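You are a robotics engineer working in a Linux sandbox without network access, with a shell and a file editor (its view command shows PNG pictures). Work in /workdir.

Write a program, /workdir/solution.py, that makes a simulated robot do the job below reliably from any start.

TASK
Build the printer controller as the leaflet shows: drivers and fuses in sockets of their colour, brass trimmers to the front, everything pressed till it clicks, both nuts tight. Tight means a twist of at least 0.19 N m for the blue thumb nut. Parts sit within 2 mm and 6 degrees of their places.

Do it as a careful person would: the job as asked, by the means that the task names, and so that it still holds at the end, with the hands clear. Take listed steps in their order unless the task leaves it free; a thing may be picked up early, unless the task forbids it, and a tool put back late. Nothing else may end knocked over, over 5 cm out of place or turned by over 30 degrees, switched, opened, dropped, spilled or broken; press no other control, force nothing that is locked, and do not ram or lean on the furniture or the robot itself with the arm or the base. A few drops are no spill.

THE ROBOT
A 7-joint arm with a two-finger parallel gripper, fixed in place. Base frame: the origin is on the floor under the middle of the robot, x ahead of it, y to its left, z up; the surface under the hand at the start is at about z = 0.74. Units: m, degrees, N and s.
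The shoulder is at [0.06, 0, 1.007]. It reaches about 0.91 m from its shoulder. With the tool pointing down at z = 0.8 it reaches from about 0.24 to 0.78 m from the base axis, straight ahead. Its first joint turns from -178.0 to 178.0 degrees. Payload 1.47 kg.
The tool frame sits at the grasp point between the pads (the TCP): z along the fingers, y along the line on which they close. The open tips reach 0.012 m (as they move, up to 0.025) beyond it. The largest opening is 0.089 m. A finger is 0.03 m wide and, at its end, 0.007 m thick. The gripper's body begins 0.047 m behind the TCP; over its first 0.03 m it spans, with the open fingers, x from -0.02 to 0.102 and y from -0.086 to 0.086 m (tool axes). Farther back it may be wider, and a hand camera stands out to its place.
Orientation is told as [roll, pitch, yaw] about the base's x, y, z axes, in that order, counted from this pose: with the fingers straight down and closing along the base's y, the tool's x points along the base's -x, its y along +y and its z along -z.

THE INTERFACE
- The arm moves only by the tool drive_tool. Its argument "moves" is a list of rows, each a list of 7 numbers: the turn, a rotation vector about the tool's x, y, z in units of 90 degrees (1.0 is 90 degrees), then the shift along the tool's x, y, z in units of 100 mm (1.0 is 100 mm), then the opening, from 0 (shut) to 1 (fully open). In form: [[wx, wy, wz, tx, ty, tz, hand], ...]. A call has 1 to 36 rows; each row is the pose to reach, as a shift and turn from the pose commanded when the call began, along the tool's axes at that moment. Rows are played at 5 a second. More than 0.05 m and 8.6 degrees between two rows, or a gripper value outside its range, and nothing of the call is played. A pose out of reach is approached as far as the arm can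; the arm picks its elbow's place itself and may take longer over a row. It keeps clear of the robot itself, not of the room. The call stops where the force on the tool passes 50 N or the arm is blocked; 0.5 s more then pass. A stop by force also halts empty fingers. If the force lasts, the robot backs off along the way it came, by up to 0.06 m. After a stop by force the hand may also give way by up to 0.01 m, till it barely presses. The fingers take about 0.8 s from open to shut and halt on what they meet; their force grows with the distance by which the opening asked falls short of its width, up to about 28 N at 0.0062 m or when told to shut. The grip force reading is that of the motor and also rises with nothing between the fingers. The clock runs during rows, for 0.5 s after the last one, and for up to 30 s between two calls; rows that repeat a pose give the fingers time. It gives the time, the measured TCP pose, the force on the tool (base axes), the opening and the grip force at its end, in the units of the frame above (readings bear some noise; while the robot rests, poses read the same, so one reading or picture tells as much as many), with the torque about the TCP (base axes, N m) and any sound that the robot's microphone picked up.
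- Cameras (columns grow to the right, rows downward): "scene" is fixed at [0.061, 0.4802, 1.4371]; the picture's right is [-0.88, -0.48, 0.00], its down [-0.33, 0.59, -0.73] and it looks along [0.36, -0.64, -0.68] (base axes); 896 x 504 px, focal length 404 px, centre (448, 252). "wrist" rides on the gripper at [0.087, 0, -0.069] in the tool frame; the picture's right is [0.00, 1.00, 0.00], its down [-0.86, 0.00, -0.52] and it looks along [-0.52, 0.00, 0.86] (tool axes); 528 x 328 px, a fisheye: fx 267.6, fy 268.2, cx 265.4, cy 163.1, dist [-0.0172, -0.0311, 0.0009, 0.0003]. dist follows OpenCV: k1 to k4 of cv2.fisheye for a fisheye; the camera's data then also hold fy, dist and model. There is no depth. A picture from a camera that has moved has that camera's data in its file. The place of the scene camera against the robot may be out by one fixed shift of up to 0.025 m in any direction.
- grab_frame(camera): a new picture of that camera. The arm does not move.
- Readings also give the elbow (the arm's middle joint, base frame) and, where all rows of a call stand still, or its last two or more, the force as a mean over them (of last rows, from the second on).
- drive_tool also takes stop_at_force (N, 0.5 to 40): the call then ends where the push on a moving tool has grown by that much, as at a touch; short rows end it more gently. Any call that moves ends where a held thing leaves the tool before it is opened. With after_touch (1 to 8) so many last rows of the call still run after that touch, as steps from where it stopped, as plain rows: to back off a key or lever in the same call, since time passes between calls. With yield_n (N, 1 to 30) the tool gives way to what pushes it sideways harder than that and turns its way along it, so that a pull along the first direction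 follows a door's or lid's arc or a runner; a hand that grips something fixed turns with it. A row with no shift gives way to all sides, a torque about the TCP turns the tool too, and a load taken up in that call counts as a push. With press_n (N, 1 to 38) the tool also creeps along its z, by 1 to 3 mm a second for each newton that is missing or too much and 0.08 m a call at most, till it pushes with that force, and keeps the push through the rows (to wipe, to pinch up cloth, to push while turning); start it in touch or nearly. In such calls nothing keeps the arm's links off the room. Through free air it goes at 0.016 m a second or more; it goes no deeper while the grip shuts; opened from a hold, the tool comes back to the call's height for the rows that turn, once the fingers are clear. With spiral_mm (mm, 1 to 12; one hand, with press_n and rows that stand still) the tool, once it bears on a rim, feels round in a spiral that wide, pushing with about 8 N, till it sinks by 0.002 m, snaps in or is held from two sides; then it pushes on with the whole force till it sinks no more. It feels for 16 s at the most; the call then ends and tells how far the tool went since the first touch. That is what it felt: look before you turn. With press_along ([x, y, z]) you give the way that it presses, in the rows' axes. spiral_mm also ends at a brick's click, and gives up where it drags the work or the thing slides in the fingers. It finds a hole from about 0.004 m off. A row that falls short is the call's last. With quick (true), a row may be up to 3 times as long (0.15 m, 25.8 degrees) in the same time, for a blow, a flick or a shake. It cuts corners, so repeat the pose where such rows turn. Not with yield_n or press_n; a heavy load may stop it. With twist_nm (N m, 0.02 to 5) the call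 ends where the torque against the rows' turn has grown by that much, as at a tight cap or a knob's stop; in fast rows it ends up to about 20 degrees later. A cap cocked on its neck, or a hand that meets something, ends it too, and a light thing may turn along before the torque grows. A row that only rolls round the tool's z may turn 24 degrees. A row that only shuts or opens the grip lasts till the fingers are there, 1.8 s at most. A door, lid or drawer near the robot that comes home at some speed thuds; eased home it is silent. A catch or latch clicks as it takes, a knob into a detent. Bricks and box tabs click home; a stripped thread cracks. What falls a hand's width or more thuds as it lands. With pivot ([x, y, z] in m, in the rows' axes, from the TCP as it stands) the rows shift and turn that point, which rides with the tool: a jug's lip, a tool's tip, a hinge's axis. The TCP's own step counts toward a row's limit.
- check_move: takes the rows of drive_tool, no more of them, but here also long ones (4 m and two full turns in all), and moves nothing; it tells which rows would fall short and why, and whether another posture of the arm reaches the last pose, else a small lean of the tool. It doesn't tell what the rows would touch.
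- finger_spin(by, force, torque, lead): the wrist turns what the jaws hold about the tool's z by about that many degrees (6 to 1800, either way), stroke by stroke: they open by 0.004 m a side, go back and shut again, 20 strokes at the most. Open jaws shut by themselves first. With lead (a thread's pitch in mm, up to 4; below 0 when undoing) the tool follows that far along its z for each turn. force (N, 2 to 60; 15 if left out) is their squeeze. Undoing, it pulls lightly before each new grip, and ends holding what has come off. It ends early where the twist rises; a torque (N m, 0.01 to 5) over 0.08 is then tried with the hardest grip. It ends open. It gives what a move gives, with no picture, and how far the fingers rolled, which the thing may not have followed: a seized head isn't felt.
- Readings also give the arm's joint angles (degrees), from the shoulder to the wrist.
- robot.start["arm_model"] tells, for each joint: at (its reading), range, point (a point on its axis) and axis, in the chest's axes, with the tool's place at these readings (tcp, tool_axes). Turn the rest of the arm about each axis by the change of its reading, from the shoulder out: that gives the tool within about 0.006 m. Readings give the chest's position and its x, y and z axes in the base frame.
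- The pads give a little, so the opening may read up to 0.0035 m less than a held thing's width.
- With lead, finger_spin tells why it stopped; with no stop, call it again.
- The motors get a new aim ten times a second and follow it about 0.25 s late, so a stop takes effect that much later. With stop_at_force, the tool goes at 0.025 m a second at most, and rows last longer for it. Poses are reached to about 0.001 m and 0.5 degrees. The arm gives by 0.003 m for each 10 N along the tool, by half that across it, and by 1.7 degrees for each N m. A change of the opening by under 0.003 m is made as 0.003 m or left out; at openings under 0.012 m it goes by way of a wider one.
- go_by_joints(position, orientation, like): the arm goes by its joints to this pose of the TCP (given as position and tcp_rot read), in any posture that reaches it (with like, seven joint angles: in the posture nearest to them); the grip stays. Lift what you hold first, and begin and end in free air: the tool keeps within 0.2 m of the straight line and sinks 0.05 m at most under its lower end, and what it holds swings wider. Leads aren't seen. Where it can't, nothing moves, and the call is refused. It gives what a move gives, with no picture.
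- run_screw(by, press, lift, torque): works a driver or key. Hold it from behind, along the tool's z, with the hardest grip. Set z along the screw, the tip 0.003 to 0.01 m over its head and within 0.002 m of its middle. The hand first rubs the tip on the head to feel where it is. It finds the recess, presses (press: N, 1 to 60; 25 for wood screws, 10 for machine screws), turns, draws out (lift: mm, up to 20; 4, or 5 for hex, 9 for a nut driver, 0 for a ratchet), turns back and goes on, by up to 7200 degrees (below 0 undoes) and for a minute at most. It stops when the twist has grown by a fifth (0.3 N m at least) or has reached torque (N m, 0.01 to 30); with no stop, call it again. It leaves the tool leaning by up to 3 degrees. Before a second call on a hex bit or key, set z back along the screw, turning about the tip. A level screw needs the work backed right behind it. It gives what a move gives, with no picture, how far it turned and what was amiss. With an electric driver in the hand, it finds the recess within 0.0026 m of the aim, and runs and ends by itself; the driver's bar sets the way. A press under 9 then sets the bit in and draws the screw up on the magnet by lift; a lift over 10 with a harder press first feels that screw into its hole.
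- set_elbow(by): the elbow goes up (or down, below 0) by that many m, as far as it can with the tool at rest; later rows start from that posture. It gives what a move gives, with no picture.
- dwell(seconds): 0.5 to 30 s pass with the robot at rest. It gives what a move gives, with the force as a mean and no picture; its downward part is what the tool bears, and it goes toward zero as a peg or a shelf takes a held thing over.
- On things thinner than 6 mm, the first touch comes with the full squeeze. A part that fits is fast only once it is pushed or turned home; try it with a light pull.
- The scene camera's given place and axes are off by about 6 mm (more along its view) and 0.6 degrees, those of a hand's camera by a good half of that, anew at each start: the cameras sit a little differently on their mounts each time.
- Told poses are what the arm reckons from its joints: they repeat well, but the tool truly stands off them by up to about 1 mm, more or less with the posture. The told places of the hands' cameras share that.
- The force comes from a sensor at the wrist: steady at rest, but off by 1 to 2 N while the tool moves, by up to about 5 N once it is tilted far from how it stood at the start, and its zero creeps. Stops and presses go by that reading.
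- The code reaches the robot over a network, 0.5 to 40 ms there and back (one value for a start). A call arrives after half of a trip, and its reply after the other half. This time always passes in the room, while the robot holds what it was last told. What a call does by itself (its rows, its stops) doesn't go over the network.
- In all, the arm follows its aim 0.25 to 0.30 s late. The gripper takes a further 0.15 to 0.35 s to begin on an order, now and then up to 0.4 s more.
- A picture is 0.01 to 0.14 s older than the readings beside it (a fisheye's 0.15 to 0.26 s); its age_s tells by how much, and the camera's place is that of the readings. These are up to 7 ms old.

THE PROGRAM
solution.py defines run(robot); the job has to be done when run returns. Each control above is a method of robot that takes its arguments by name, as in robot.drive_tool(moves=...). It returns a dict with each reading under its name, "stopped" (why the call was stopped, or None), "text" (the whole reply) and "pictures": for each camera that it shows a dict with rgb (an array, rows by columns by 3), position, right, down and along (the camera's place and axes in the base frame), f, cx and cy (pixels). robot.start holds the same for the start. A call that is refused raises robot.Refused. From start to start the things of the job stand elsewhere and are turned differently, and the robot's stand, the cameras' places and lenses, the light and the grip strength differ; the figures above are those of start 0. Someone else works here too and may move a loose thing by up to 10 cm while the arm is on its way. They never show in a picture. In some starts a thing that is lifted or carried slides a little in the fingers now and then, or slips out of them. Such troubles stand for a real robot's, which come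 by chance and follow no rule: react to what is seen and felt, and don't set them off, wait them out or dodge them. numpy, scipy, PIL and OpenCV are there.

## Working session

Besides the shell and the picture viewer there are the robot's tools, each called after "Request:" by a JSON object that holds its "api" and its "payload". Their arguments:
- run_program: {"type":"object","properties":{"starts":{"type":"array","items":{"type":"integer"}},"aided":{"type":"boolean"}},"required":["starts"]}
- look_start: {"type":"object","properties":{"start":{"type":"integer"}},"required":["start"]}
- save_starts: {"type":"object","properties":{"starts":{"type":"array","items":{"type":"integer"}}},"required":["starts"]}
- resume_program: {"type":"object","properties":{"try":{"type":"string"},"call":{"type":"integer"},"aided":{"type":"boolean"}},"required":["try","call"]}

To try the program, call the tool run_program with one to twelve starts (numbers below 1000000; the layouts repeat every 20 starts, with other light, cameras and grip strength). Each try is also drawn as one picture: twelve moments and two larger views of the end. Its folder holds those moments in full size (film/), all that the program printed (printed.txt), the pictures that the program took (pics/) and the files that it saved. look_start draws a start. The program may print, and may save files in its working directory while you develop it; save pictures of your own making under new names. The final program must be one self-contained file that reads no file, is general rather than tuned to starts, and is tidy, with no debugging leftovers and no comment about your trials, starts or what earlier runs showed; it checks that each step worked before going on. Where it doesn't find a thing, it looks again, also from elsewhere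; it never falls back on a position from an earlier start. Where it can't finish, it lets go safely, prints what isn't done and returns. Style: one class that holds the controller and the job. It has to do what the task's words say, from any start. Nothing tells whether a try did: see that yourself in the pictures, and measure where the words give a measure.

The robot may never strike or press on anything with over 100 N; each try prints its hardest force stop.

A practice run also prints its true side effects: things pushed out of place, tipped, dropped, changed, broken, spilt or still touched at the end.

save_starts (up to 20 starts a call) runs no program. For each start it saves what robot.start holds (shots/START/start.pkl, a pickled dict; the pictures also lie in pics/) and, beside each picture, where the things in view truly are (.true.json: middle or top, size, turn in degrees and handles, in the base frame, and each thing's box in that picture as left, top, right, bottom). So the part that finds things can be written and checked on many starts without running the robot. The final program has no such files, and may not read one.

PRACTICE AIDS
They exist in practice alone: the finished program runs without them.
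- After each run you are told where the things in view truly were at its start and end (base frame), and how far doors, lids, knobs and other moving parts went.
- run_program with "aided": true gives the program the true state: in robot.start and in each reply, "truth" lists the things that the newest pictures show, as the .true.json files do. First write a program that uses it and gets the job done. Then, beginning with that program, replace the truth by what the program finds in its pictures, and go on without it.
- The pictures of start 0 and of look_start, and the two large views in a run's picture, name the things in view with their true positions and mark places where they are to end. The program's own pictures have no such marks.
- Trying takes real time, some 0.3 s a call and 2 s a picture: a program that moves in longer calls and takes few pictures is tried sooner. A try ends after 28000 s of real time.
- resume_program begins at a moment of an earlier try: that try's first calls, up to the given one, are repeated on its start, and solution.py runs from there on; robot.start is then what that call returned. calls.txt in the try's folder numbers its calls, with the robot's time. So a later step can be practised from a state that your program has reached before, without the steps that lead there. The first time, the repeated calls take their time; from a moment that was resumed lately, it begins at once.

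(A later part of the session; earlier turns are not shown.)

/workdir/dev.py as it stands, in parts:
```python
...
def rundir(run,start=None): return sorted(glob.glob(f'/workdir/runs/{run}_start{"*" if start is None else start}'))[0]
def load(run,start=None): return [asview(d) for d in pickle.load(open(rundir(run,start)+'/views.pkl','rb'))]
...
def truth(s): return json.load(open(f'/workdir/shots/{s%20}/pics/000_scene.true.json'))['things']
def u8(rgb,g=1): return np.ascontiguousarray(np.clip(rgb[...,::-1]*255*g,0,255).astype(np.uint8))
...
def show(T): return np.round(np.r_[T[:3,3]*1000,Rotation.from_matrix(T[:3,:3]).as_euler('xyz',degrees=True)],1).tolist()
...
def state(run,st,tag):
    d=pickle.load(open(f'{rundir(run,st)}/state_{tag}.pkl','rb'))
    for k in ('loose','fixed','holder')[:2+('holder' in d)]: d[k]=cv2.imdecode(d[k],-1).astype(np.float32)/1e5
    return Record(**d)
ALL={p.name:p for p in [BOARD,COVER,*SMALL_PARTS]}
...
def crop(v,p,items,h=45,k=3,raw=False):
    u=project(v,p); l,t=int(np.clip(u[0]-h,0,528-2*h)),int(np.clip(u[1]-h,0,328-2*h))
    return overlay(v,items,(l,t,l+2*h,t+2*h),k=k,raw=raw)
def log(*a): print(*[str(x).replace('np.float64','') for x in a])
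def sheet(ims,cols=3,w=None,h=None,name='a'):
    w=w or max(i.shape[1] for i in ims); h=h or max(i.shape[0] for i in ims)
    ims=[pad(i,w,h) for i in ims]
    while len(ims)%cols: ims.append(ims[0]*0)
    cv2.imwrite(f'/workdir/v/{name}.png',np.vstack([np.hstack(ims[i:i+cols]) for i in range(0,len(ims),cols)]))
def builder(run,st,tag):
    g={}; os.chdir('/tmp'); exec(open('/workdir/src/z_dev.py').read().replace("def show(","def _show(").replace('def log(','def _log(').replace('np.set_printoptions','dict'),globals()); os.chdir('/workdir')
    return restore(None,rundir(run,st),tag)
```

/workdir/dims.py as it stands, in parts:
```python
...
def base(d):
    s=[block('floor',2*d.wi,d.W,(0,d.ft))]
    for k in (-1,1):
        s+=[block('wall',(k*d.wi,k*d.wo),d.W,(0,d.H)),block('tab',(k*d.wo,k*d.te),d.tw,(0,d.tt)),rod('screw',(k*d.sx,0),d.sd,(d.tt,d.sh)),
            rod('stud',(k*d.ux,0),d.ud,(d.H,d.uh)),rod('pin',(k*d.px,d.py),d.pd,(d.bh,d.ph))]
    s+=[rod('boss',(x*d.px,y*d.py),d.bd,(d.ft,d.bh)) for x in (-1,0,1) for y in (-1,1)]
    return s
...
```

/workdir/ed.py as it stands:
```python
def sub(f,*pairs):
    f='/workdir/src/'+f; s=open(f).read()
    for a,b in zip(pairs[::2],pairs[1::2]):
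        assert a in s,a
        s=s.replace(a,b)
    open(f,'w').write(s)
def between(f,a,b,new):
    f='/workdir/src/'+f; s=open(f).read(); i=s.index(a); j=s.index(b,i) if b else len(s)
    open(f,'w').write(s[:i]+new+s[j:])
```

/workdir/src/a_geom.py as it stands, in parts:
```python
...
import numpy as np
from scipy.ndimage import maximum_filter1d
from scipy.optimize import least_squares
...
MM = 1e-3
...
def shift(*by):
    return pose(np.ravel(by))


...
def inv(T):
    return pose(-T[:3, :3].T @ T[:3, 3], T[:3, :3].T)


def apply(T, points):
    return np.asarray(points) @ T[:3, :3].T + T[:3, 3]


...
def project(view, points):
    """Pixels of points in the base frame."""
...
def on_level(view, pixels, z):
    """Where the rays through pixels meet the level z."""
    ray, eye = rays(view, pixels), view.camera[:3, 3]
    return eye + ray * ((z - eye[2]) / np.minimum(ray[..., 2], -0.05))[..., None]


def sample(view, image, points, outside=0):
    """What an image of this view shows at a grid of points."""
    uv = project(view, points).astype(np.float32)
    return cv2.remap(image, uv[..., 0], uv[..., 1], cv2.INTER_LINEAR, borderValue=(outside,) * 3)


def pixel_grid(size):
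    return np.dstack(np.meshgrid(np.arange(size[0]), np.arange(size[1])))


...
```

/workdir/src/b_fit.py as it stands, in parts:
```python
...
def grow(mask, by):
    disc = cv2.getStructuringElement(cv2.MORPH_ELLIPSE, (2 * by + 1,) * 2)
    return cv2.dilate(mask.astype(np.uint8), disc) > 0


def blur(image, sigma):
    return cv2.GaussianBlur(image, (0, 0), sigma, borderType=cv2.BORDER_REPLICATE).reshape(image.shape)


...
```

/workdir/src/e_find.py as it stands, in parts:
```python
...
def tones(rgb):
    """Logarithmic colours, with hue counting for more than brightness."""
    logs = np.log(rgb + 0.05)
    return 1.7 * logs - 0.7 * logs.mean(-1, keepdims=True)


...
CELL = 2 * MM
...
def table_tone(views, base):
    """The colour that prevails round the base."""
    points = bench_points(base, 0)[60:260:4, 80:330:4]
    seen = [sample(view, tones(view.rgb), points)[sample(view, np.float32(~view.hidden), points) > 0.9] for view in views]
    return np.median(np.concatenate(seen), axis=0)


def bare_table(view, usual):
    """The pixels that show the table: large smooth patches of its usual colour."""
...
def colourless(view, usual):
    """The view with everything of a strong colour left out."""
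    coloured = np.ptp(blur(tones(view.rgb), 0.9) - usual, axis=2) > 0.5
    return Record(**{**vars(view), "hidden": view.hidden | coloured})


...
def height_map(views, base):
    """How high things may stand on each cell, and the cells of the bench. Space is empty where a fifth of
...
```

View /workdir/runs/030_start61/film.png

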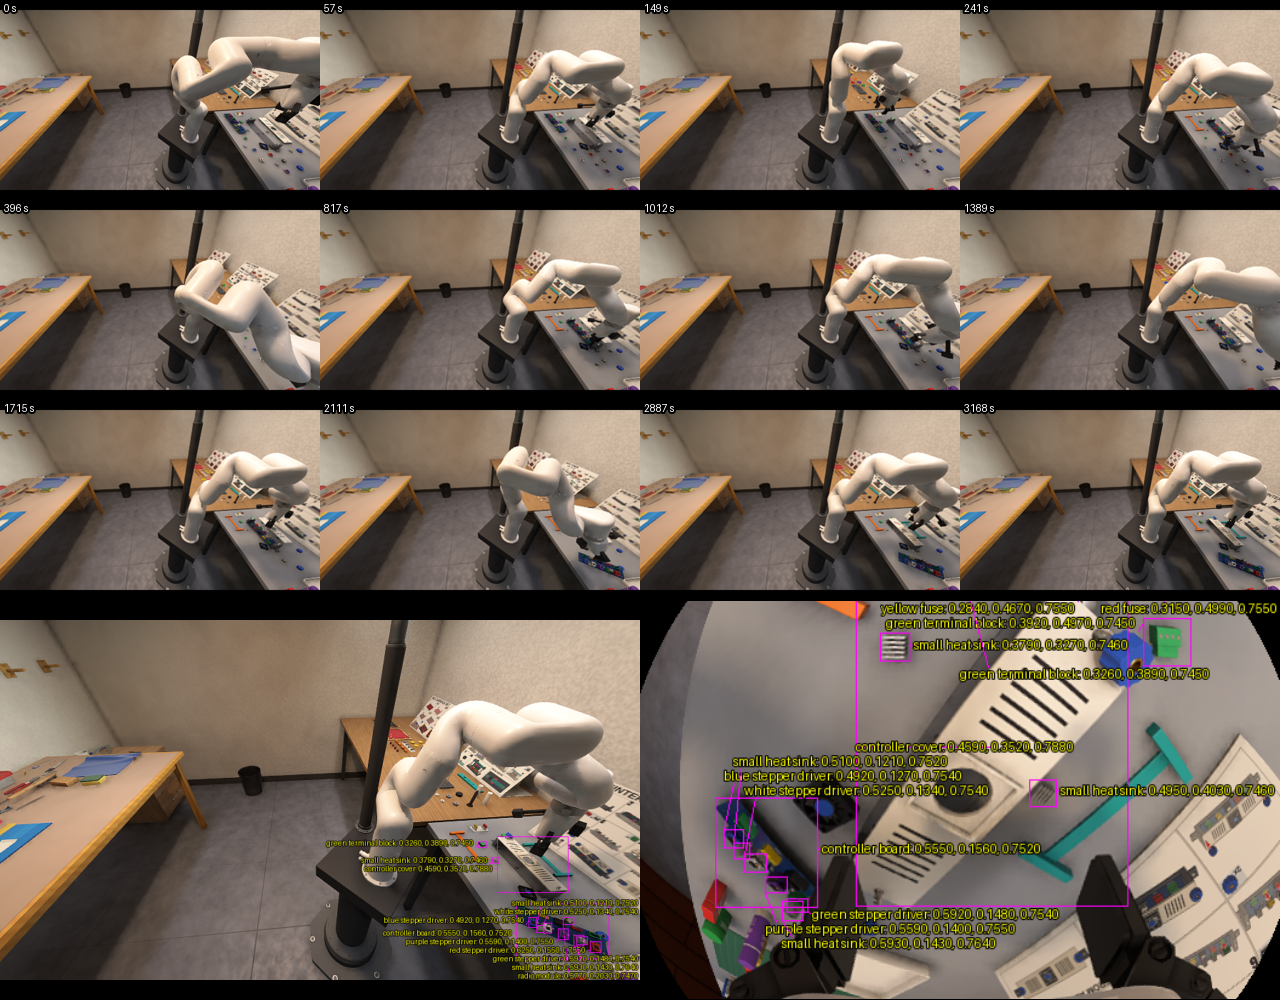

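```bash
cd /workdir; ./nt 030 61 11 170 | head -24; echo; grep -h "TROUBLE" runs/030_start6[58]/log.txt runs/030_start72/log.txt | sort | uniq -c; ./nt 030 65 12 170 | head -16;  ./nt 030 72 17 170 | head -8
```

```text
==== checkpoint 11 call 1006 real 1339 sim 576
ranked red fuse 0.79 [583.4 -23.1]
inspect red fuse [579.2 5.6 759.5 -178.3 -1.7 42.9] 0.3 0.29 True
ranked red fuse 0.66 [559.0 16.3]
ranked red fuse 0.66 [559.0 16.3]
ranked red fuse 0.66 [559.0 17.3]
inspect red fuse [577.4 45.5 738.7 59.3 4.8 -41.2] 0.26 0.36 False
ranked red fuse 0.65 [551.3 264.1]
inspect red fuse [551.7 261.1 743.6 89.5 -8.1 -147.5] 0.29 0.31 False
ranked red fuse 0.65 [534.0 305.7]
inspect red fuse [548.5 285.5 757.5 -178.7 0.5 45.6] 0.29 0.36 False
ranked red fuse 0.63 [610.0 1.7]
inspect red fuse [565.9 18.5 743.1 0.9 -0.3 46.3] 0.51 0.56 True
ranked red fuse 0.66 [743.2 -1.0]
inspect red fuse [707.5 -10.6 750.0 -65.1 -82.1 -0.6] 0.3 0.34 False
ranked red fuse 0.62 [577.1 29.6]
inspect red fuse [574.8 -10.8 747.4 0.8 0.1 136.8] 0.46 0.4 True
ranked red fuse 0.62 [737.9 -22.4]
inspect red fuse [717.8 -19.7 745.3 0.6 -0.0 69.8] 0.22 0.36 False
ranked red fuse 0.52 [699.6 -6.3]
inspect red fuse [693.7 -27.4 747.1 -89.0 -79.5 -0.8] 0.26 0.49 False
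ranked red fuse 0.51 [754.8 24.3]
inspect red fuse [757.4 12.2 761.6 176.2 -2.3 138.7] 0.5 0.22 False
ranked red fuse 0.51 [518.4 270.9]

      2 # TROUBLE a finger met something
      1 # TROUBLE blue driver it slipped out of the fingers
      5 # TROUBLE blue driver it was not found
      1 # TROUBLE green driver it is no longer where it was
      1 # TROUBLE it is no longer where it was
     32 # TROUBLE it slipped out of the fingers
==== checkpoint 12 call 978 real 831 sim 565
ranked yellow fuse 0.86 [430.1 280.2]
inspect yellow fuse [430.8 279.9 745.3 -0.3 0.3 89.8] 0.47 0.78 True
grip yellow fuse [0.0 -0.0 35.0 180.0 0.0 0.0] cost 0 w 5.0 gap 15.0 share 0.67 skew 0 -19 direct
hover [431.0 279.5 745.0 0.0 0.0 88.1] 0.32 'off' [0.2 -0.4]
TROUBLE it is no longer where it was
SAMPLE 12 yellow fuse 152 [[431.0 280.0 755.0] -90.0 0]
==== checkpoint 13 call 1025 real 895 sim 594
ranked radio module 0.93 [527.4 3.0]
inspect radio module [527.4 3.6 740.2 0.0 -1.6 87.1] 0.79 0.75 True
grip radio module [0.0 0.0 30.9 -180.0 0.0 -90.0] cost 910 w 15.2 gap 25.2 share 0.39 skew 0 -20 direct
hover [527.5 3.0 740.0 -0.0 -0.0 87.0] 0.69 'off' [0.2 -0.3]
short 6.9
TROUBLE a finger met something
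SAMPLE 13 radio module 160 [[528.0 3.0 747.0] -2.0 0]
==== checkpoint 14 call 1078 real 930 sim 620
==== checkpoint 17 call 2200 real 3507 sim 1244
ranked fan 1.01 [508.8 416.1]
inspect fan [508.4 416.1 739.9 0.1 -0.1 38.1] 0.66 0.84 True
grip fan [0.0 -4.0 29.2 -180.0 0.0 -90.0] cost 914 w 40.0 gap 50.0 share 0.37 skew 0 -30 direct
hover [508.3 415.9 739.9 -0.0 -0.0 38.1] 0.76 'off' [-0.2 -0.2]
short -0.4
TROUBLE it slipped out of the fingers
SAMPLE 17 fan 356 []
```

```bash
cd /workdir; cat > t.py <<'E'
from dev import *
V=load('030',61); last=None
for v in V:
    c=[t for t in v.truth or [] if isinstance(t,dict) and t.get('name','')=='controller board']
    if c:
        k=(tuple(c[0]['centre']),c[0]['yaw'],c[0]['tilt'])
        if k!=last: print(v.number,v.name[:50],k,show(v.tool))
        last=k
E
python t.py; ./nt 030 61 9 170 | grep -v "^ranked" | head -40
```

```text
0 go_see<find_base<prepare<dev_run<run ((0.282, 0.339, 0.757), -43.0, 0) [494.3, 133.1, 1090.5, 179.9, -24.8, 17.1]
27 check_hold<offer<insert<fit_part<body ((0.458, 0.353, 0.774), -45.0, 0) [455.2, 355.0, 786.5, -179.7, -0.1, -44.8]
28 go_see<portraits<body<dev_run<run ((0.458, 0.352, 0.756), -45.0, 0) [454.1, 346.8, 865.7, 179.9, 4.7, -79.7]
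224 close_views<inspect<_logged_inspect<fetch<body ((0.556, 0.161, 0.753), -167.0, 11) [493.4, 164.9, 818.9, -179.9, 0.0, -0.1]
234 go_see<portraits<body<dev_run<run ((0.555, 0.156, 0.752), -168.0, 14) [454.0, 345.8, 866.5, 179.9, 5.1, -80.2]
==== checkpoint 9 call 656 real 1144 sim 416
inspect heat sink [527.5 278.8 748.4 70.8 -85.3 64.1] 0.36 0.34 True
 truth NOT FOUND [104.4 49.6 -0.5] -126.0 0
inspect heat sink [348.9 146.7 748.8 63.6 -76.3 119.1] 0.22 0.07 True
 truth NOT FOUND [163. -12. 0.2] -127.0 0
inspect heat sink [551.3 285.8 750.8 178.2 6.5 49.5] 0.14 0.39 True
 truth NOT FOUND [78. 21.2 0.2] -126.0 0
inspect heat sink [543.9 150.0 739.7 0.2 -1.6 52.8] 0.88 0.78 True
grip heat sink [0.0 0.0 28.3 180.0 0.0 0.0] cost 0 w 13.0 gap 23.0 share 0.67 skew 0 -13 direct
hover [544.9 150.8 740.0 0.0 -0.0 52.9] 0.57 'off' [1.1 0.9]
short -0.2
truth in hand [0.8 -0.4 0.3] tilt 1 yaw 179
in hand 0.86 9.27 [1.3 0. 0. ] [0.1 0.6 -0.2] gap 0.0
in hand 0.59 6.33 [0.1 -0. -0.1] [0. -0.4 -0.1] gap 0.0
INJECTED drop heat sink at [34.1 16.5 46.2]
TROUBLE it slipped out of the fingers
SAMPLE 9 heat sink 125 [[379.0 327.0 746.0] -15.0 0 [446.0 388.0 773.0] -45.0 0 [495.0 403.0 746.0] -130.0 0 [614.0 313.0 746.0] -126.0 0 [511.0 332.0 762.0] -41.0 135]
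==== checkpoint 10 call 849 real 1253 sim 507
inspect heat sink [582.3 200.8 746.3 148.1 -72.0 -179.5] 0.31 0.53 True
 truth NOT FOUND [39.3 129.1 0.2] -126.0 0
inspect heat sink [749.6 21.2 749.5 87.5 1.9 -49.1] 0.31 0.39 True
 truth NOT FOUND [-126.9 306.7 0.2] -126.0 0
inspect heat sink [613.5 312.6 739.5 0.0 -0.6 53.9] 0.91 0.83 True
grip heat sink [-0.0 0.0 28.3 180.0 0.0 0.0] cost 0 w 13.0 gap 23.0 share 0.67 skew 0 -13 direct
hover [613.5 312.2 739.9 0.0 0.0 53.6] 0.68 'off' [-0.2 -0.3]
short -0.3
truth in hand [-1. -1.1 0.2] tilt 1 yaw -180
in hand 0.9 13.72 [-0.6 -0. 0.1] [0.1 0.4 -0.1] gap 0.0
in hand 0.9 13.67 [-0.1 -0.1 -0.3] [0.1 0. -0.1] gap 0.0
INJECTED drop heat sink at [68.5 30.9 46.4]
TROUBLE it slipped out of the fingers
SAMPLE 10 heat sink 153 [[379.0 327.0 746.0] -15.0 0 [446.0 388.0 773.0] -45.0 0 [495.0 403.0 746.0] -130.0 0 [542.0 335.0 746.0] 142.0 0 [511.0 332.0 762.0] -41.0 135]
==== checkpoint 11 call 1006 real 1339 sim 576
inspect red fuse [579.2 5.6 759.5 -178.3 -1.7 42.9] 0.3 0.29 True
inspect red fuse [577.4 45.5 738.7 59.3 4.8 -41.2] 0.26 0.36 False
inspect red fuse [551.7 261.1 743.6 89.5 -8.1 -147.5] 0.29 0.31 False
inspect red fuse [548.5 285.5 757.5 -178.7 0.5 45.6] 0.29 0.36 False
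inspect red fuse [565.9 18.5 743.1 0.9 -0.3 46.3] 0.51 0.56 True
inspect red fuse [707.5 -10.6 750.0 -65.1 -82.1 -0.6] 0.3 0.34 False
inspect red fuse [574.8 -10.8 747.4 0.8 0.1 136.8] 0.46 0.4 True
```

```bash
cd /workdir; ./nt 030 61 11 170 | grep -v "^ranked" | sed -n 8,40p; ./nt 030 61 1 150 | grep -v "^in hand\|^hover\|^short\|^truth in" | head -50
```

```text
inspect red fuse [574.8 -10.8 747.4 0.8 0.1 136.8] 0.46 0.4 True
inspect red fuse [717.8 -19.7 745.3 0.6 -0.0 69.8] 0.22 0.36 False
inspect red fuse [693.7 -27.4 747.1 -89.0 -79.5 -0.8] 0.26 0.49 False
inspect red fuse [757.4 12.2 761.6 176.2 -2.3 138.7] 0.5 0.22 False
inspect red fuse [494.3 254.3 757.5 -171.3 5.2 110.1] 0.27 0.23 False
inspect red fuse [551.1 262.2 739.3 68.0 -4.7 -145.2] 0.24 0.17 False
 truth NOT FOUND [-240.5 208. 5.6] -45.0 0
inspect red fuse [480.7 236.7 740.5 81.0 -1.2 108.9] 0.18 0.29 False
TROUBLE it was not found
SAMPLE 11 red fuse 199 [[315.0 499.0 755.0] -45.0 0]
==== checkpoint 12 call 1252 real 1655 sim 700
inspect yellow fuse [511.6 307.3 743.9 48.8 -0.7 45.7] 0.26 0.06 False
 truth NOT FOUND [-241.4 156.8 5.6] -45.0 0
inspect yellow fuse [471.1 312.9 745.3 0.1 0.2 136.1] 0.47 0.72 True
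grip yellow fuse [-18.6 -0.0 45.2 180.0 -48.0 0.0] cost 1414939 w 5.0 gap 15.0 share 0.01 skew 0 -19 
hover [471.7 313.1 740.0 0.0 -0.0 135.9] 0.43 'off' [-0.6 2.4]
short 0.1
put down [515.2 169.3 740.0 0.0 -0.0 15.0] cost -1018 touch -3.1
inspect yellow fuse [515.5 168.6 743.3 -1.2 0.1 14.2] 0.34 0.7 True
TROUBLE it did not stay where it was put
SAMPLE 12 yellow fuse 226 [[284.0 467.0 755.0] -45.0 0]
==== checkpoint 13 call 1415 real 2021 sim 796
inspect radio module [576.0 203.2 740.4 1.7 -1.5 153.9] 0.65 0.63 True
grip radio module [0.0 0.0 30.9 180.0 0.0 180.0] cost 777 w 20.3 gap 30.3 share 0.39 skew 0 -15 direct
hover [576.3 203.6 740.0 0.0 -0.0 154.8] 0.86 'off' [0. 0.2]
short 14.5
TROUBLE a finger met something
SAMPLE 13 radio module 234 [[577.0 203.0 747.0] 64.0 0]
==== checkpoint 14 call 1463 real 2112 sim 825
inspect terminal block [548.1 287.8 761.8 179.9 1.5 49.7] 0.27 0.41 False
 truth NOT FOUND [-161.3 214.6 -5.5] -90.0 90
inspect terminal block [839.6 355.2 739.4 -0.0 -0.5 78.4] 0.07 0.05 False
 truth NOT FOUND [-484.1 162.5 -5.5] -90.0 90
==== checkpoint 1 call 169 real 153 sim 90
ranked red driver 0.94 [514.8 200.0]
inspect red driver [514.1 199.2 740.0 -0.3 1.2 -43.5] 0.82 0.9 True
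grip red driver [0.0 0.0 30.9 180.0 0.0 90.0] cost 777 w 15.2 gap 25.2 share 0.39 skew 0 -20 direct
INJECTED drop red driver at [-68.2 14.5 39.1]
TROUBLE it slipped out of the fingers
SAMPLE 1 red driver 37 [[425.0 417.0 767.0] -39.0 8]
==== checkpoint 2 call 253 real 210 sim 137
ranked green driver 0.58 [535.3 143.2]
ranked green driver 0.58 [535.3 143.2]
ranked green driver 0.58 [535.3 143.2]
ranked green driver 0.6 [534.9 142.8]
ranked green driver 0.6 [534.9 142.8]
ranked green driver 0.6 [534.9 142.8]
ranked green driver 0.6 [534.9 142.8]
ranked green driver 0.69 [376.0 233.4]
inspect green driver [375.7 232.7 740.1 0.1 1.6 -25.0] 0.82 0.83 True
grip green driver [13.3 0.0 30.3 180.0 12.0 0.0] cost 20603 w 20.3 gap 25.3 share 0.23 skew 0 -15 
put down [530.6 85.8 740.0 0.0 0.0 45.0] cost -956 touch 0.1
inspect green driver [531.0 87.3 740.2 -0.2 -0.1 45.1] 0.79 0.9 True
grip green driver [0.0 0.0 30.9 180.0 0.0 0.0] cost 777 w 20.3 gap 30.3 share 0.39 skew 0 -15 direct
touched [0.1 0.1 1.1] seat yaw in tool 0
offered [0.1 0.1 1. ]
pressed [-0.3 0.3 -0.4] True
==== checkpoint 3 call 405 real 498 sim 234
ranked purple driver 0.9 [585.4 139.5]
inspect purple driver [585.3 138.3 739.9 -0.9 0.1 -41.3] 0.71 0.86 True
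grip purple driver [-0.0 0.0 30.9 180.0 0.0 90.0] cost 777 w 15.2 gap 25.2 share 0.39 skew 0 -20 direct
INJECTED drop purple driver at [-0. 14.5 39.1]
TROUBLE it slipped out of the fingers
SAMPLE 3 purple driver 73 [[470.0 364.0 765.0] -45.0 21]
==== checkpoint 4 call 491 real 664 sim 284
ranked white driver 0.99 [473.7 120.9]
inspect white driver [474.0 121.4 739.8 -0.9 -1.1 131.6] 0.87 0.89 True
grip white driver [-4.0 0.0 30.9 180.0 0.0 0.0] cost 809 w 20.3 gap 30.3 share 0.39 skew 0 -15 direct
touched [0.4 -0.2 1.3] seat yaw in tool 0
offered [0.4 0.3 1.2]
pressed [0.6 0.5 -0.2] False
tips touch [-0. 0.1 -0.1]
pushed [0.6 0.6 -1.9] True
==== checkpoint 5 call 538 real 852 sim 327
ranked blue driver 0.93 [434.1 172.3]
inspect blue driver [433.5 172.2 740.1 -0.0 -0.2 -36.5] 0.81 0.88 True
grip blue driver [4.0 -0.0 30.9 180.0 0.0 180.0] cost 884 w 20.3 gap 25.3 share 0.39 skew 0 -15 direct
touched [0.3 0.7 1.1] seat yaw in tool 180
offered [0.5 0.6 0.9]
pressed [0.3 0.4 -0.4] True
==== checkpoint 7 call 578 real 1025 sim 363
ranked heat sink 0.82 [544.8 298.2]
inspect heat sink [552.6 289.1 742.2 -0.5 0.1 49.0] 0.21 0.38 True
```

```bash
cd /workdir; cat > t.py <<'E'
from dev import *
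b=builder('030',61,1); S=b.views
for view in S: view.bare, view.pale = bare_table(view, b.usual), colourless(view, b.usual)
print(b.usual)
s=state('030',61,0)
im=np.ascontiguousarray(cv2.applyColorMap(np.uint8(np.clip(np.maximum(s.loose,s.fixed)/0.06,0,1)*255),cv2.COLORMAP_TURBO)[::-1])
def m(v):
    i=u8(v.rgb,1.2); i[v.bare]=(0.6*i[v.bare]+0.4*np.array([0,255,0])).astype(np.uint8); return i
sheet([im,m(S[6]),m(S[7]),m(S[8]),m(S[11]),m(S[12])],3)
E
python t.py
```

```text
[-0.59 -0.65 -0.66]
```

View /workdir/v/a.png

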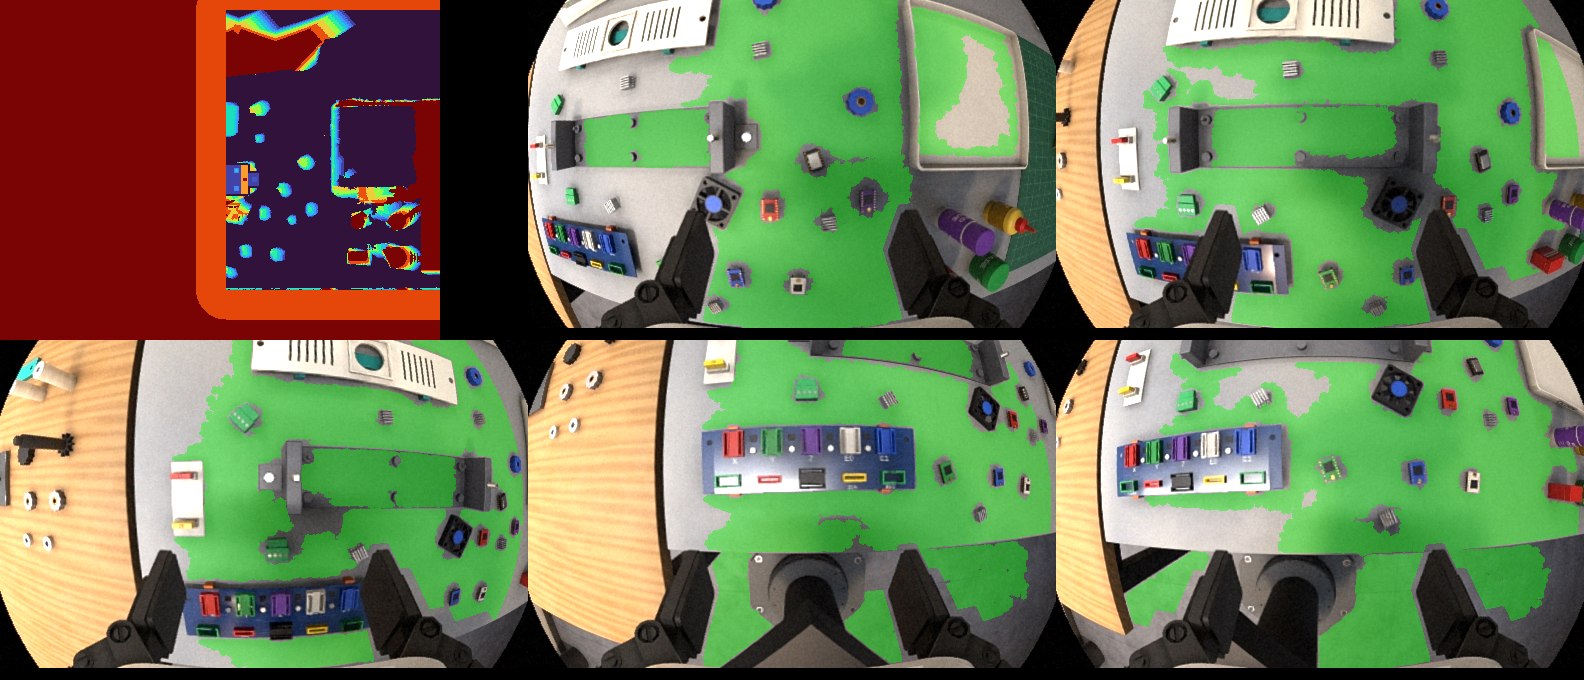

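```bash
cd /workdir; python - <<'E'
from ed import *
between('e_find.py','def bare_table','def colourless','''def bare_table(view, usual):
    """The pixels that show the table: large smooth patches of its colour, at least in part as bright as usual."""
    tone = blur(tones(view.rgb), 0.9)
    slope = np.sqrt(sum((np.gradient(tone, axis=axis) ** 2).mean(2) for axis in (0, 1)))
    grey = (tone - usual).mean(2)
    alike = (np.abs(tone - usual - grey[..., None]).max(2) < 0.13) & (np.abs(grey) < 0.7) & ~view.hidden
    if not alike.any():
        return alike
    smooth = alike & ~grow(slope > 0.012 + 1.5 * np.percentile(slope[alike], 35), 1)
    _, patch, stats, _ = cv2.connectedComponentsWithStats(np.uint8(smooth), connectivity=4)
    area, plain = stats[:, cv2.CC_STAT_AREA], np.bincount(patch.ravel(), ((grey < 0.3) & (grey > -0.5)).ravel())
    return grow(smooth & ((area > 1200) & (plain > 0.1 * area))[patch], 2) & ~view.hidden


''')
E
cat > t.py <<'E'
from dev import *
ims=[]
for d in sorted(glob.glob('runs/02[789]_start*')+glob.glob('runs/030_start72')+glob.glob('runs/02[1-6]_start*')):
    run,st=d[5:8],int(d.split('start')[1])
    if not os.path.exists(d+'/survey_0.pkl') or not os.path.exists(d+'/state_0.pkl'): continue
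    try: b=builder(run,st,0)
    except Exception as e: print(d,e); continue
    for view in b.views: view.bare=bare_table(view,b.usual)
    loose,bench=height_map(b.views,b.base); loose[~bench]=0.05
    im=np.ascontiguousarray(cv2.applyColorMap(np.uint8(np.clip(loose/0.06,0,1)*255),cv2.COLORMAP_TURBO)[::-1][40:,30:]); cv2.putText(im,f'{run} {st}',(2,14),0,0.5,(255,255,255),1)
    ims.append(cv2.resize(im,None,fx=0.75,fy=0.75,interpolation=cv2.INTER_AREA))
print(len(ims)); sheet(ims,5)
E
python t.py
```

```text
22
```

View /workdir/v/a.png

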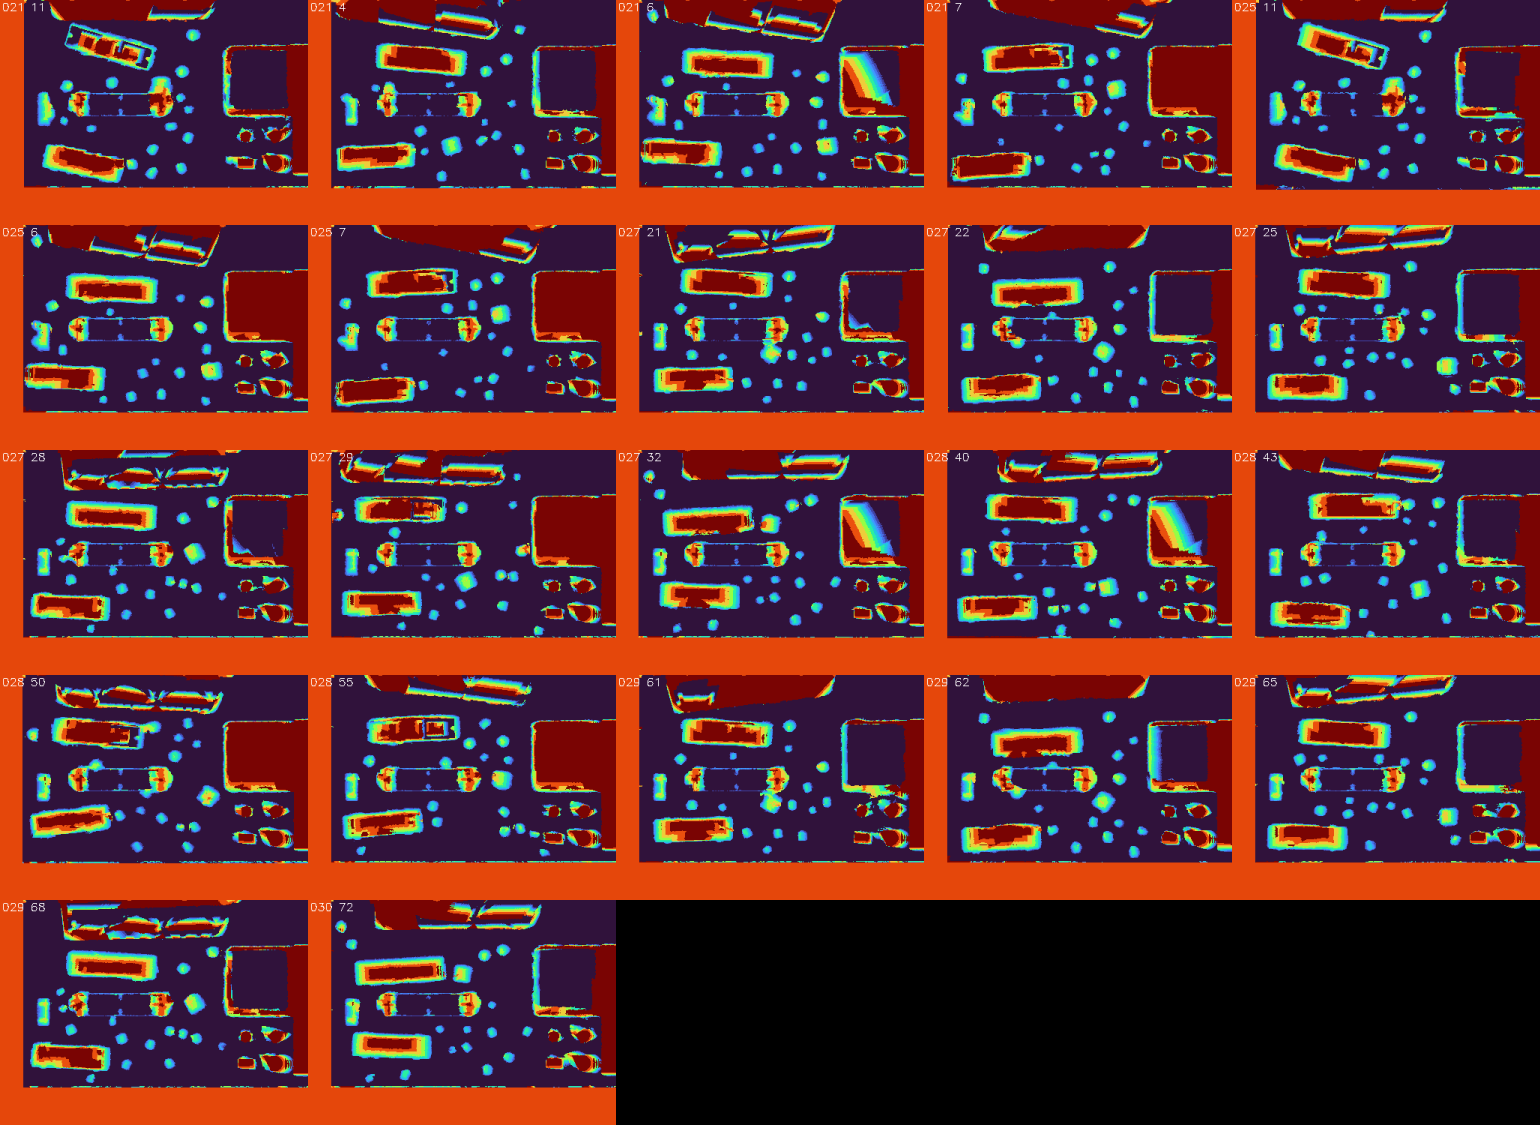

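```bash
cd /workdir
cat >> dev.py <<'E'
def samples(run='030',starts=(61,65,68,72)):
    import re
    for st in starts:
        V=load(run,st); base=state(run,st,0).base
        Ps=[v for v in V if 'portraits' in v.name]; sets=[Ps[i:i+5] for i in range(0,len(Ps),5)]; lines=open(rundir(run,st)+'/log.txt').read().split('==== checkpoint')
        for chunk in lines:
            m=re.search(r'SAMPLE (\d+) (.*?) (\d+) \[',chunk)
            if not m or 'INJECTED' not in chunk: continue
            i,name,n=int(m[1]),m[2],int(m[3]); k=[s[0].number for s in sets].index(n)
            if st==61 and i>10: continue
            def tr(vs): return {(t['name'],tuple(t['centre'])):t for v in vs for t in v.truth or [] if isinstance(t,dict) and 'centre' in t and name.split()[0] in t['name'] and name.split()[-1] in t['name']}
            old=tr(sets[k-1]); new=[t for key,t in tr(sets[k]).items() if all(np.linalg.norm(np.subtract(key[1],o[1]))>0.003 for o in old)]
            new=min(new,key=lambda t:np.linalg.norm(t['centre']-base[:3,3]),default=None)
            fitted=[j for j in (0,2,4,5,7,16) if j<i and not (st==72 and j==5)]
            yield Record(st=st,step=i,part=ALL[name],before=sets[k-1],after=sets[k],base=base,truth=new,fitted=fitted,at=None if new is None else apply(inv(base),new['centre'])/MM)
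E
cat > t.py <<'E'
from dev import *
S=list(samples()); pickle.dump([{**vars(s),'part':s.part.name} for s in S],open('/tmp/S.pkl','wb'))
for k,s in enumerate(S): print(k,s.st,s.step,s.part.name,s.at,s.truth and s.truth['tilt'],end=' | ' if k%2==0 else '\n')
def changed(view,old,z):
    points=on_level(view,pixel_grid(view.size),z)
    now,then=blur(tones(view.rgb),0.6),sample(old,blur(tones(old.rgb),0.6),points)
    then=then+cv2.resize(cv2.medianBlur(np.uint8(np.clip((now-then)[::4,::4]*100+128,0,255)),21),view.size)/np.float32(100)-1.28
    k=np.ones((3,3),np.uint8)
    return np.maximum(now-cv2.dilate(then,k),cv2.erode(then,k)-now).max(2)
ims=[]
for k in (0,2,4,8):
    s=S[k]
    for v,o in zip(s.after,s.before):
        d=changed(v,o,0.758); p=np.array(s.truth['centre'])
        ims.append(np.vstack([crop(v,p,[],h=60,k=2,raw=True)[30:-30],cv2.resize(cv2.applyColorMap(np.uint8(np.clip(d/0.6,0,1)*255),cv2.COLORMAP_INFERNO)[(lambda u:(slice(int(np.clip(u[1]-60,0,208)),int(np.clip(u[1]-60,0,208))+120),slice(int(np.clip(u[0]-60,0,408)),int(np.clip(u[0]-60,0,408))+120)))(project(v,p))][::-1,::-1],None,fx=2,fy=2)[30:-30]]))
sheet(ims,10,w=160,h=240)
sheet(ims,7)
E
python t.py
```

```text
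0 61 1 red driver [-69.13  22.89  27.  ] 8 | 1 61 3 purple driver [ 0.18 17.37 25.  ] 21
2 61 9 heat sink [51.78 23.84 22.  ] 135 | 3 61 10 heat sink [71.53 47.93  6.  ] 0
4 65 1 red driver [-67.89  16.19  25.  ] 21 | 5 65 3 purple driver [-6.08 81.37  6.  ] 175
6 65 9 heat sink [48.02 46.52  6.  ] 90 | 7 65 10 heat sink [22.04 39.45  6.  ] 90
8 65 11 red fuse [-38.79 -21.73  23.  ] 90 | 9 65 14 terminal block [-74.67 -62.83   5.  ] 90
10 65 15 terminal block [ 38.29 -46.51  10.  ] 90 | 11 65 17 fan [  0.19 -14.61  56.  ] 9
12 65 18 thumb nut None None | 13 65 19 thumb nut None None
14 68 1 red driver [-68.77  17.79  25.  ] 24 | 15 68 3 purple driver [18.87 43.39  6.  ] 175
16 68 9 heat sink [65.51 57.6   6.  ] 180 | 17 68 10 heat sink [66.95 44.88  6.  ] 0
18 68 11 red fuse [-36.11 -65.59   3.  ] 90 | 19 68 12 yellow fuse [-133.03  -38.17    3.  ] 90
20 68 13 radio module [  2.75 -45.03   7.  ] 0 | 21 68 14 terminal block [-53.11 -51.48  12.  ] 81
22 68 17 fan None None | 23 68 18 thumb nut None None
24 68 19 thumb nut None None | 25 72 1 red driver [-77.91  39.4    8.  ] 90
26 72 3 purple driver [-1.56 52.21 10.  ] 90 | 27 72 9 heat sink [40.86 57.91  6.  ] 90
28 72 10 heat sink [68.46 38.85  6.  ] 0 | 29 72 11 red fuse [-29.02 -53.18   3.  ] 90
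30 72 12 yellow fuse [-146.45   -8.05    3.  ] 90 | 31 72 13 radio module [ -10.56 -126.7     7.  ] 180
32 72 14 terminal block [-110.3   -87.91   10.  ] 90 | 33 72 15 terminal block [ 75.61 -37.51  10.  ] 0
34 72 18 thumb nut None None | 35 72 19 thumb nut None None
```

View /workdir/v/a.png

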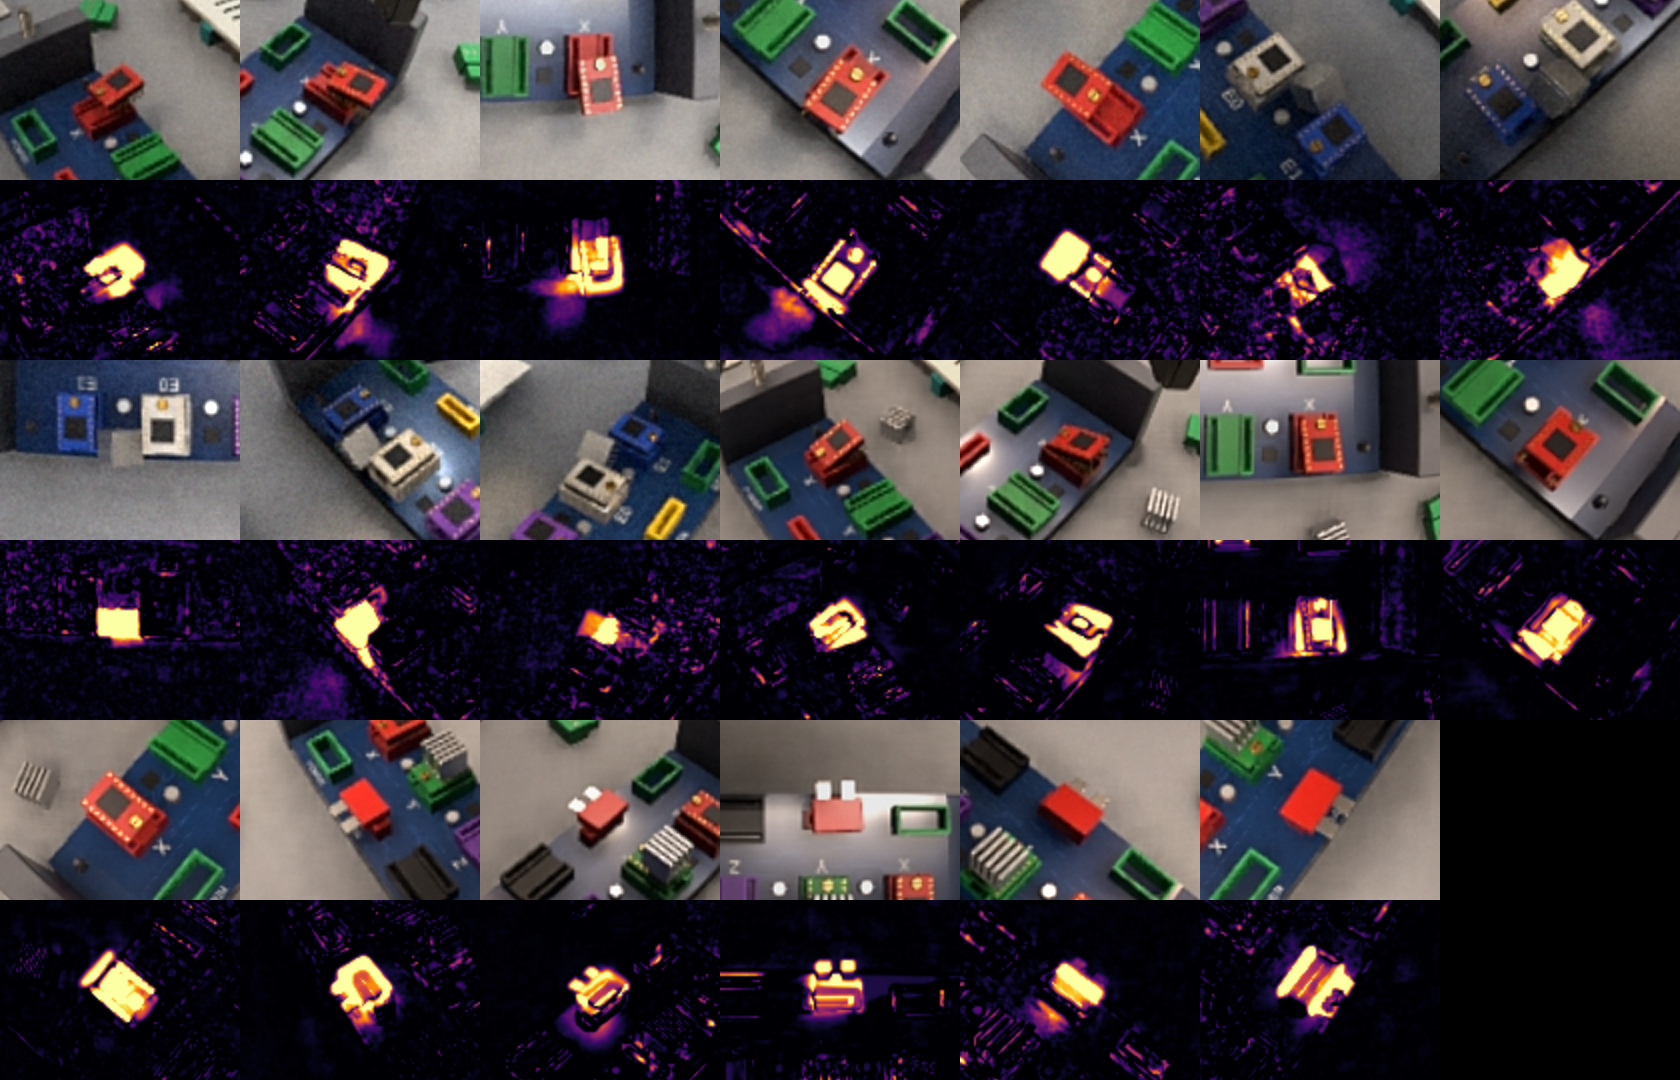

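```bash
cd /workdir; cat >> src/e_find.py <<'E'


# ---------------------------------------------------------------- finding a part that has fallen on the assembly

def changed(view, earlier, z):
    """The pixels that differ from an earlier view from the same stance, other than by light or a slight shift."""
    points = on_level(view, pixel_grid(view.size), z)
    now, then = blur(tones(view.rgb), 0.6), sample(earlier, blur(tones(earlier.rgb), 0.6), points)
    light = cv2.medianBlur(np.uint8(np.clip((now - then)[::4, ::4] * 100 + 128, 0, 255)), 21)
    then += cv2.resize(light, view.size) / np.float32(100) - 1.28
    differs = np.maximum(now - cv2.dilate(then, None), cv2.erode(then, None) - now).max(2) > 0.28
    differs &= ~view.hidden & (sample(earlier, np.float32(earlier.hidden), points, outside=1) == 0)
    solid = ~grow(~grow(differs, 2), 4)
    return ~grow(~grow(solid, 7), 5)


def stray_point(views, base, radius):
    """The middle of the likeliest lump of this radius that would fill the views' changed pixels, and how well it does."""
    steps = np.arange(-0.17, 0.17, CELL), np.arange(-0.08, 0.08, CELL), np.arange(0.003, 0.07, CELL)
    points = apply(base, np.stack(np.meshgrid(*steps, indexing="ij"), -1))
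    flat = points.reshape(len(points), -1, 3)
    votes = sum(sample(view, np.float32(view.changed), flat) for view in views)
    voters = sum(sample(view, np.float32(~view.hidden), flat) for view in views)
    share = gaussian_filter((votes / np.maximum(voters, 3)).reshape(points.shape[:3]) ** 2, 0.3 * radius / CELL)
    return points.reshape(-1, 3)[share.argmax()], share.max()
E
sed -i 's/^from scipy.ndimage import maximum_filter1d/from scipy.ndimage import gaussian_filter, maximum_filter1d/' src/a_geom.py
cat >> dev.py <<'E'
def SS(): return [Record(**{**s,'part':ALL[s['part']]}) for s in pickle.load(open('/tmp/S.pkl','rb'))]
E
cat > t.py <<'E'
from dev import *
S=SS()
for k,s in enumerate(S):
    t=time.time(); usual=table_tone(s.after,s.base)
    for v,o in zip(s.after,s.before): v.changed=changed(v,o,0.758)&~bare_table(v,usual)
    p,q=stray_point(s.after,s.base,s.part.radius); p=apply(inv(s.base),p)/MM
    print(k,s.part.name,s.at if s.at is None else np.round(s.at),np.round(p if s.at is None else p-s.at),round(q,2),round(time.time()-t,1))
E
python t.py
```

```text
0 red driver [-69.  23.  27.] [ 1. -1. -2.] 0.91 0.9
1 purple driver [ 0. 17. 25.] [-0. -1. -2.] 0.78 0.9
2 heat sink [52. 24. 22.] [ 0. -2. -3.] 0.76 0.9
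3 heat sink [72. 48.  6.] [-2. -2. -3.] 0.47 0.7
4 red driver [-68.  16.  25.] [-0.  2.  0.] 0.9 0.6
5 purple driver [-6. 81.  6.] [ 0. -3. -3.] 0.85 0.7
6 heat sink [48. 47.  6.] [-0. -5. -3.] 0.51 0.7
7 heat sink [22. 39.  6.] [ 4. -3.  7.] 0.46 0.7
8 red fuse [-39. -22.  23.] [ 1. -0.  0.] 0.86 0.7
9 terminal block [-75. -63.   5.] [ 1.  1. -2.] 0.98 0.7
10 terminal block [ 38. -47.  10.] [ 2.  1. -7.] 0.94 0.6
11 fan [  0. -15.  56.] [-0.  1. -1.] 0.96 0.6
12 thumb nut None [-108.   16.   53.] 0.89 0.7
13 thumb nut None [110.  20.  51.] 0.93 0.7
14 red driver [-69.  18.  25.] [1. 0. 0.] 0.9 0.6
15 purple driver [19. 43.  6.] [ 1.  1. -3.] 0.95 0.7
16 heat sink [66. 58.  6.] [ 0.  2. -3.] 0.87 0.7
17 heat sink [67. 45.  6.] [ 1. -3. -3.] 0.42 0.7
18 red fuse [-36. -66.   3.] [0. 2. 0.] 0.91 0.7
19 yellow fuse [-133.  -38.    3.] [1. 0. 0.] 0.45 0.7
20 radio module [  3. -45.   7.] [-3.  1. -4.] 0.85 0.8
21 terminal block [-53. -51.  12.] [ 3.  1. -9.] 0.96 0.8
22 fan None [ 0. 22. 53.] 0.95 0.8
23 thumb nut None [-170.   50.    3.] 0.44 0.8
24 thumb nut None [ 96. -80.  69.] 0.06 0.8
25 red driver [-78.  39.   8.] [-0.  3. -5.] 0.92 0.7
26 purple driver [-2. 52. 10.] [-0.  2. -7.] 0.84 0.7
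27 heat sink [41. 58.  6.] [-1.  2. -3.] 0.48 0.7
28 heat sink [68. 39.  6.] [-2. -1. -3.] 0.21 0.7
29 red fuse [-29. -53.   3.] [1. 3. 0.] 0.9 0.7
30 yellow fuse [-146.   -8.    3.] [-2. -2.  0.] 0.23 0.7
31 radio module [ -11. -127.    7.] [-15.  47.  44.] 0.04 0.7
32 terminal block [-110.  -88.   10.] [6. 8. 1.] 0.68 0.8
33 terminal block [ 76. -38.  10.] [ 0. -0.  3.] 0.83 0.7
34 thumb nut None [-106.   14.   53.] 0.94 0.7
35 thumb nut None [108.  28.  53.] 0.91 0.7
```

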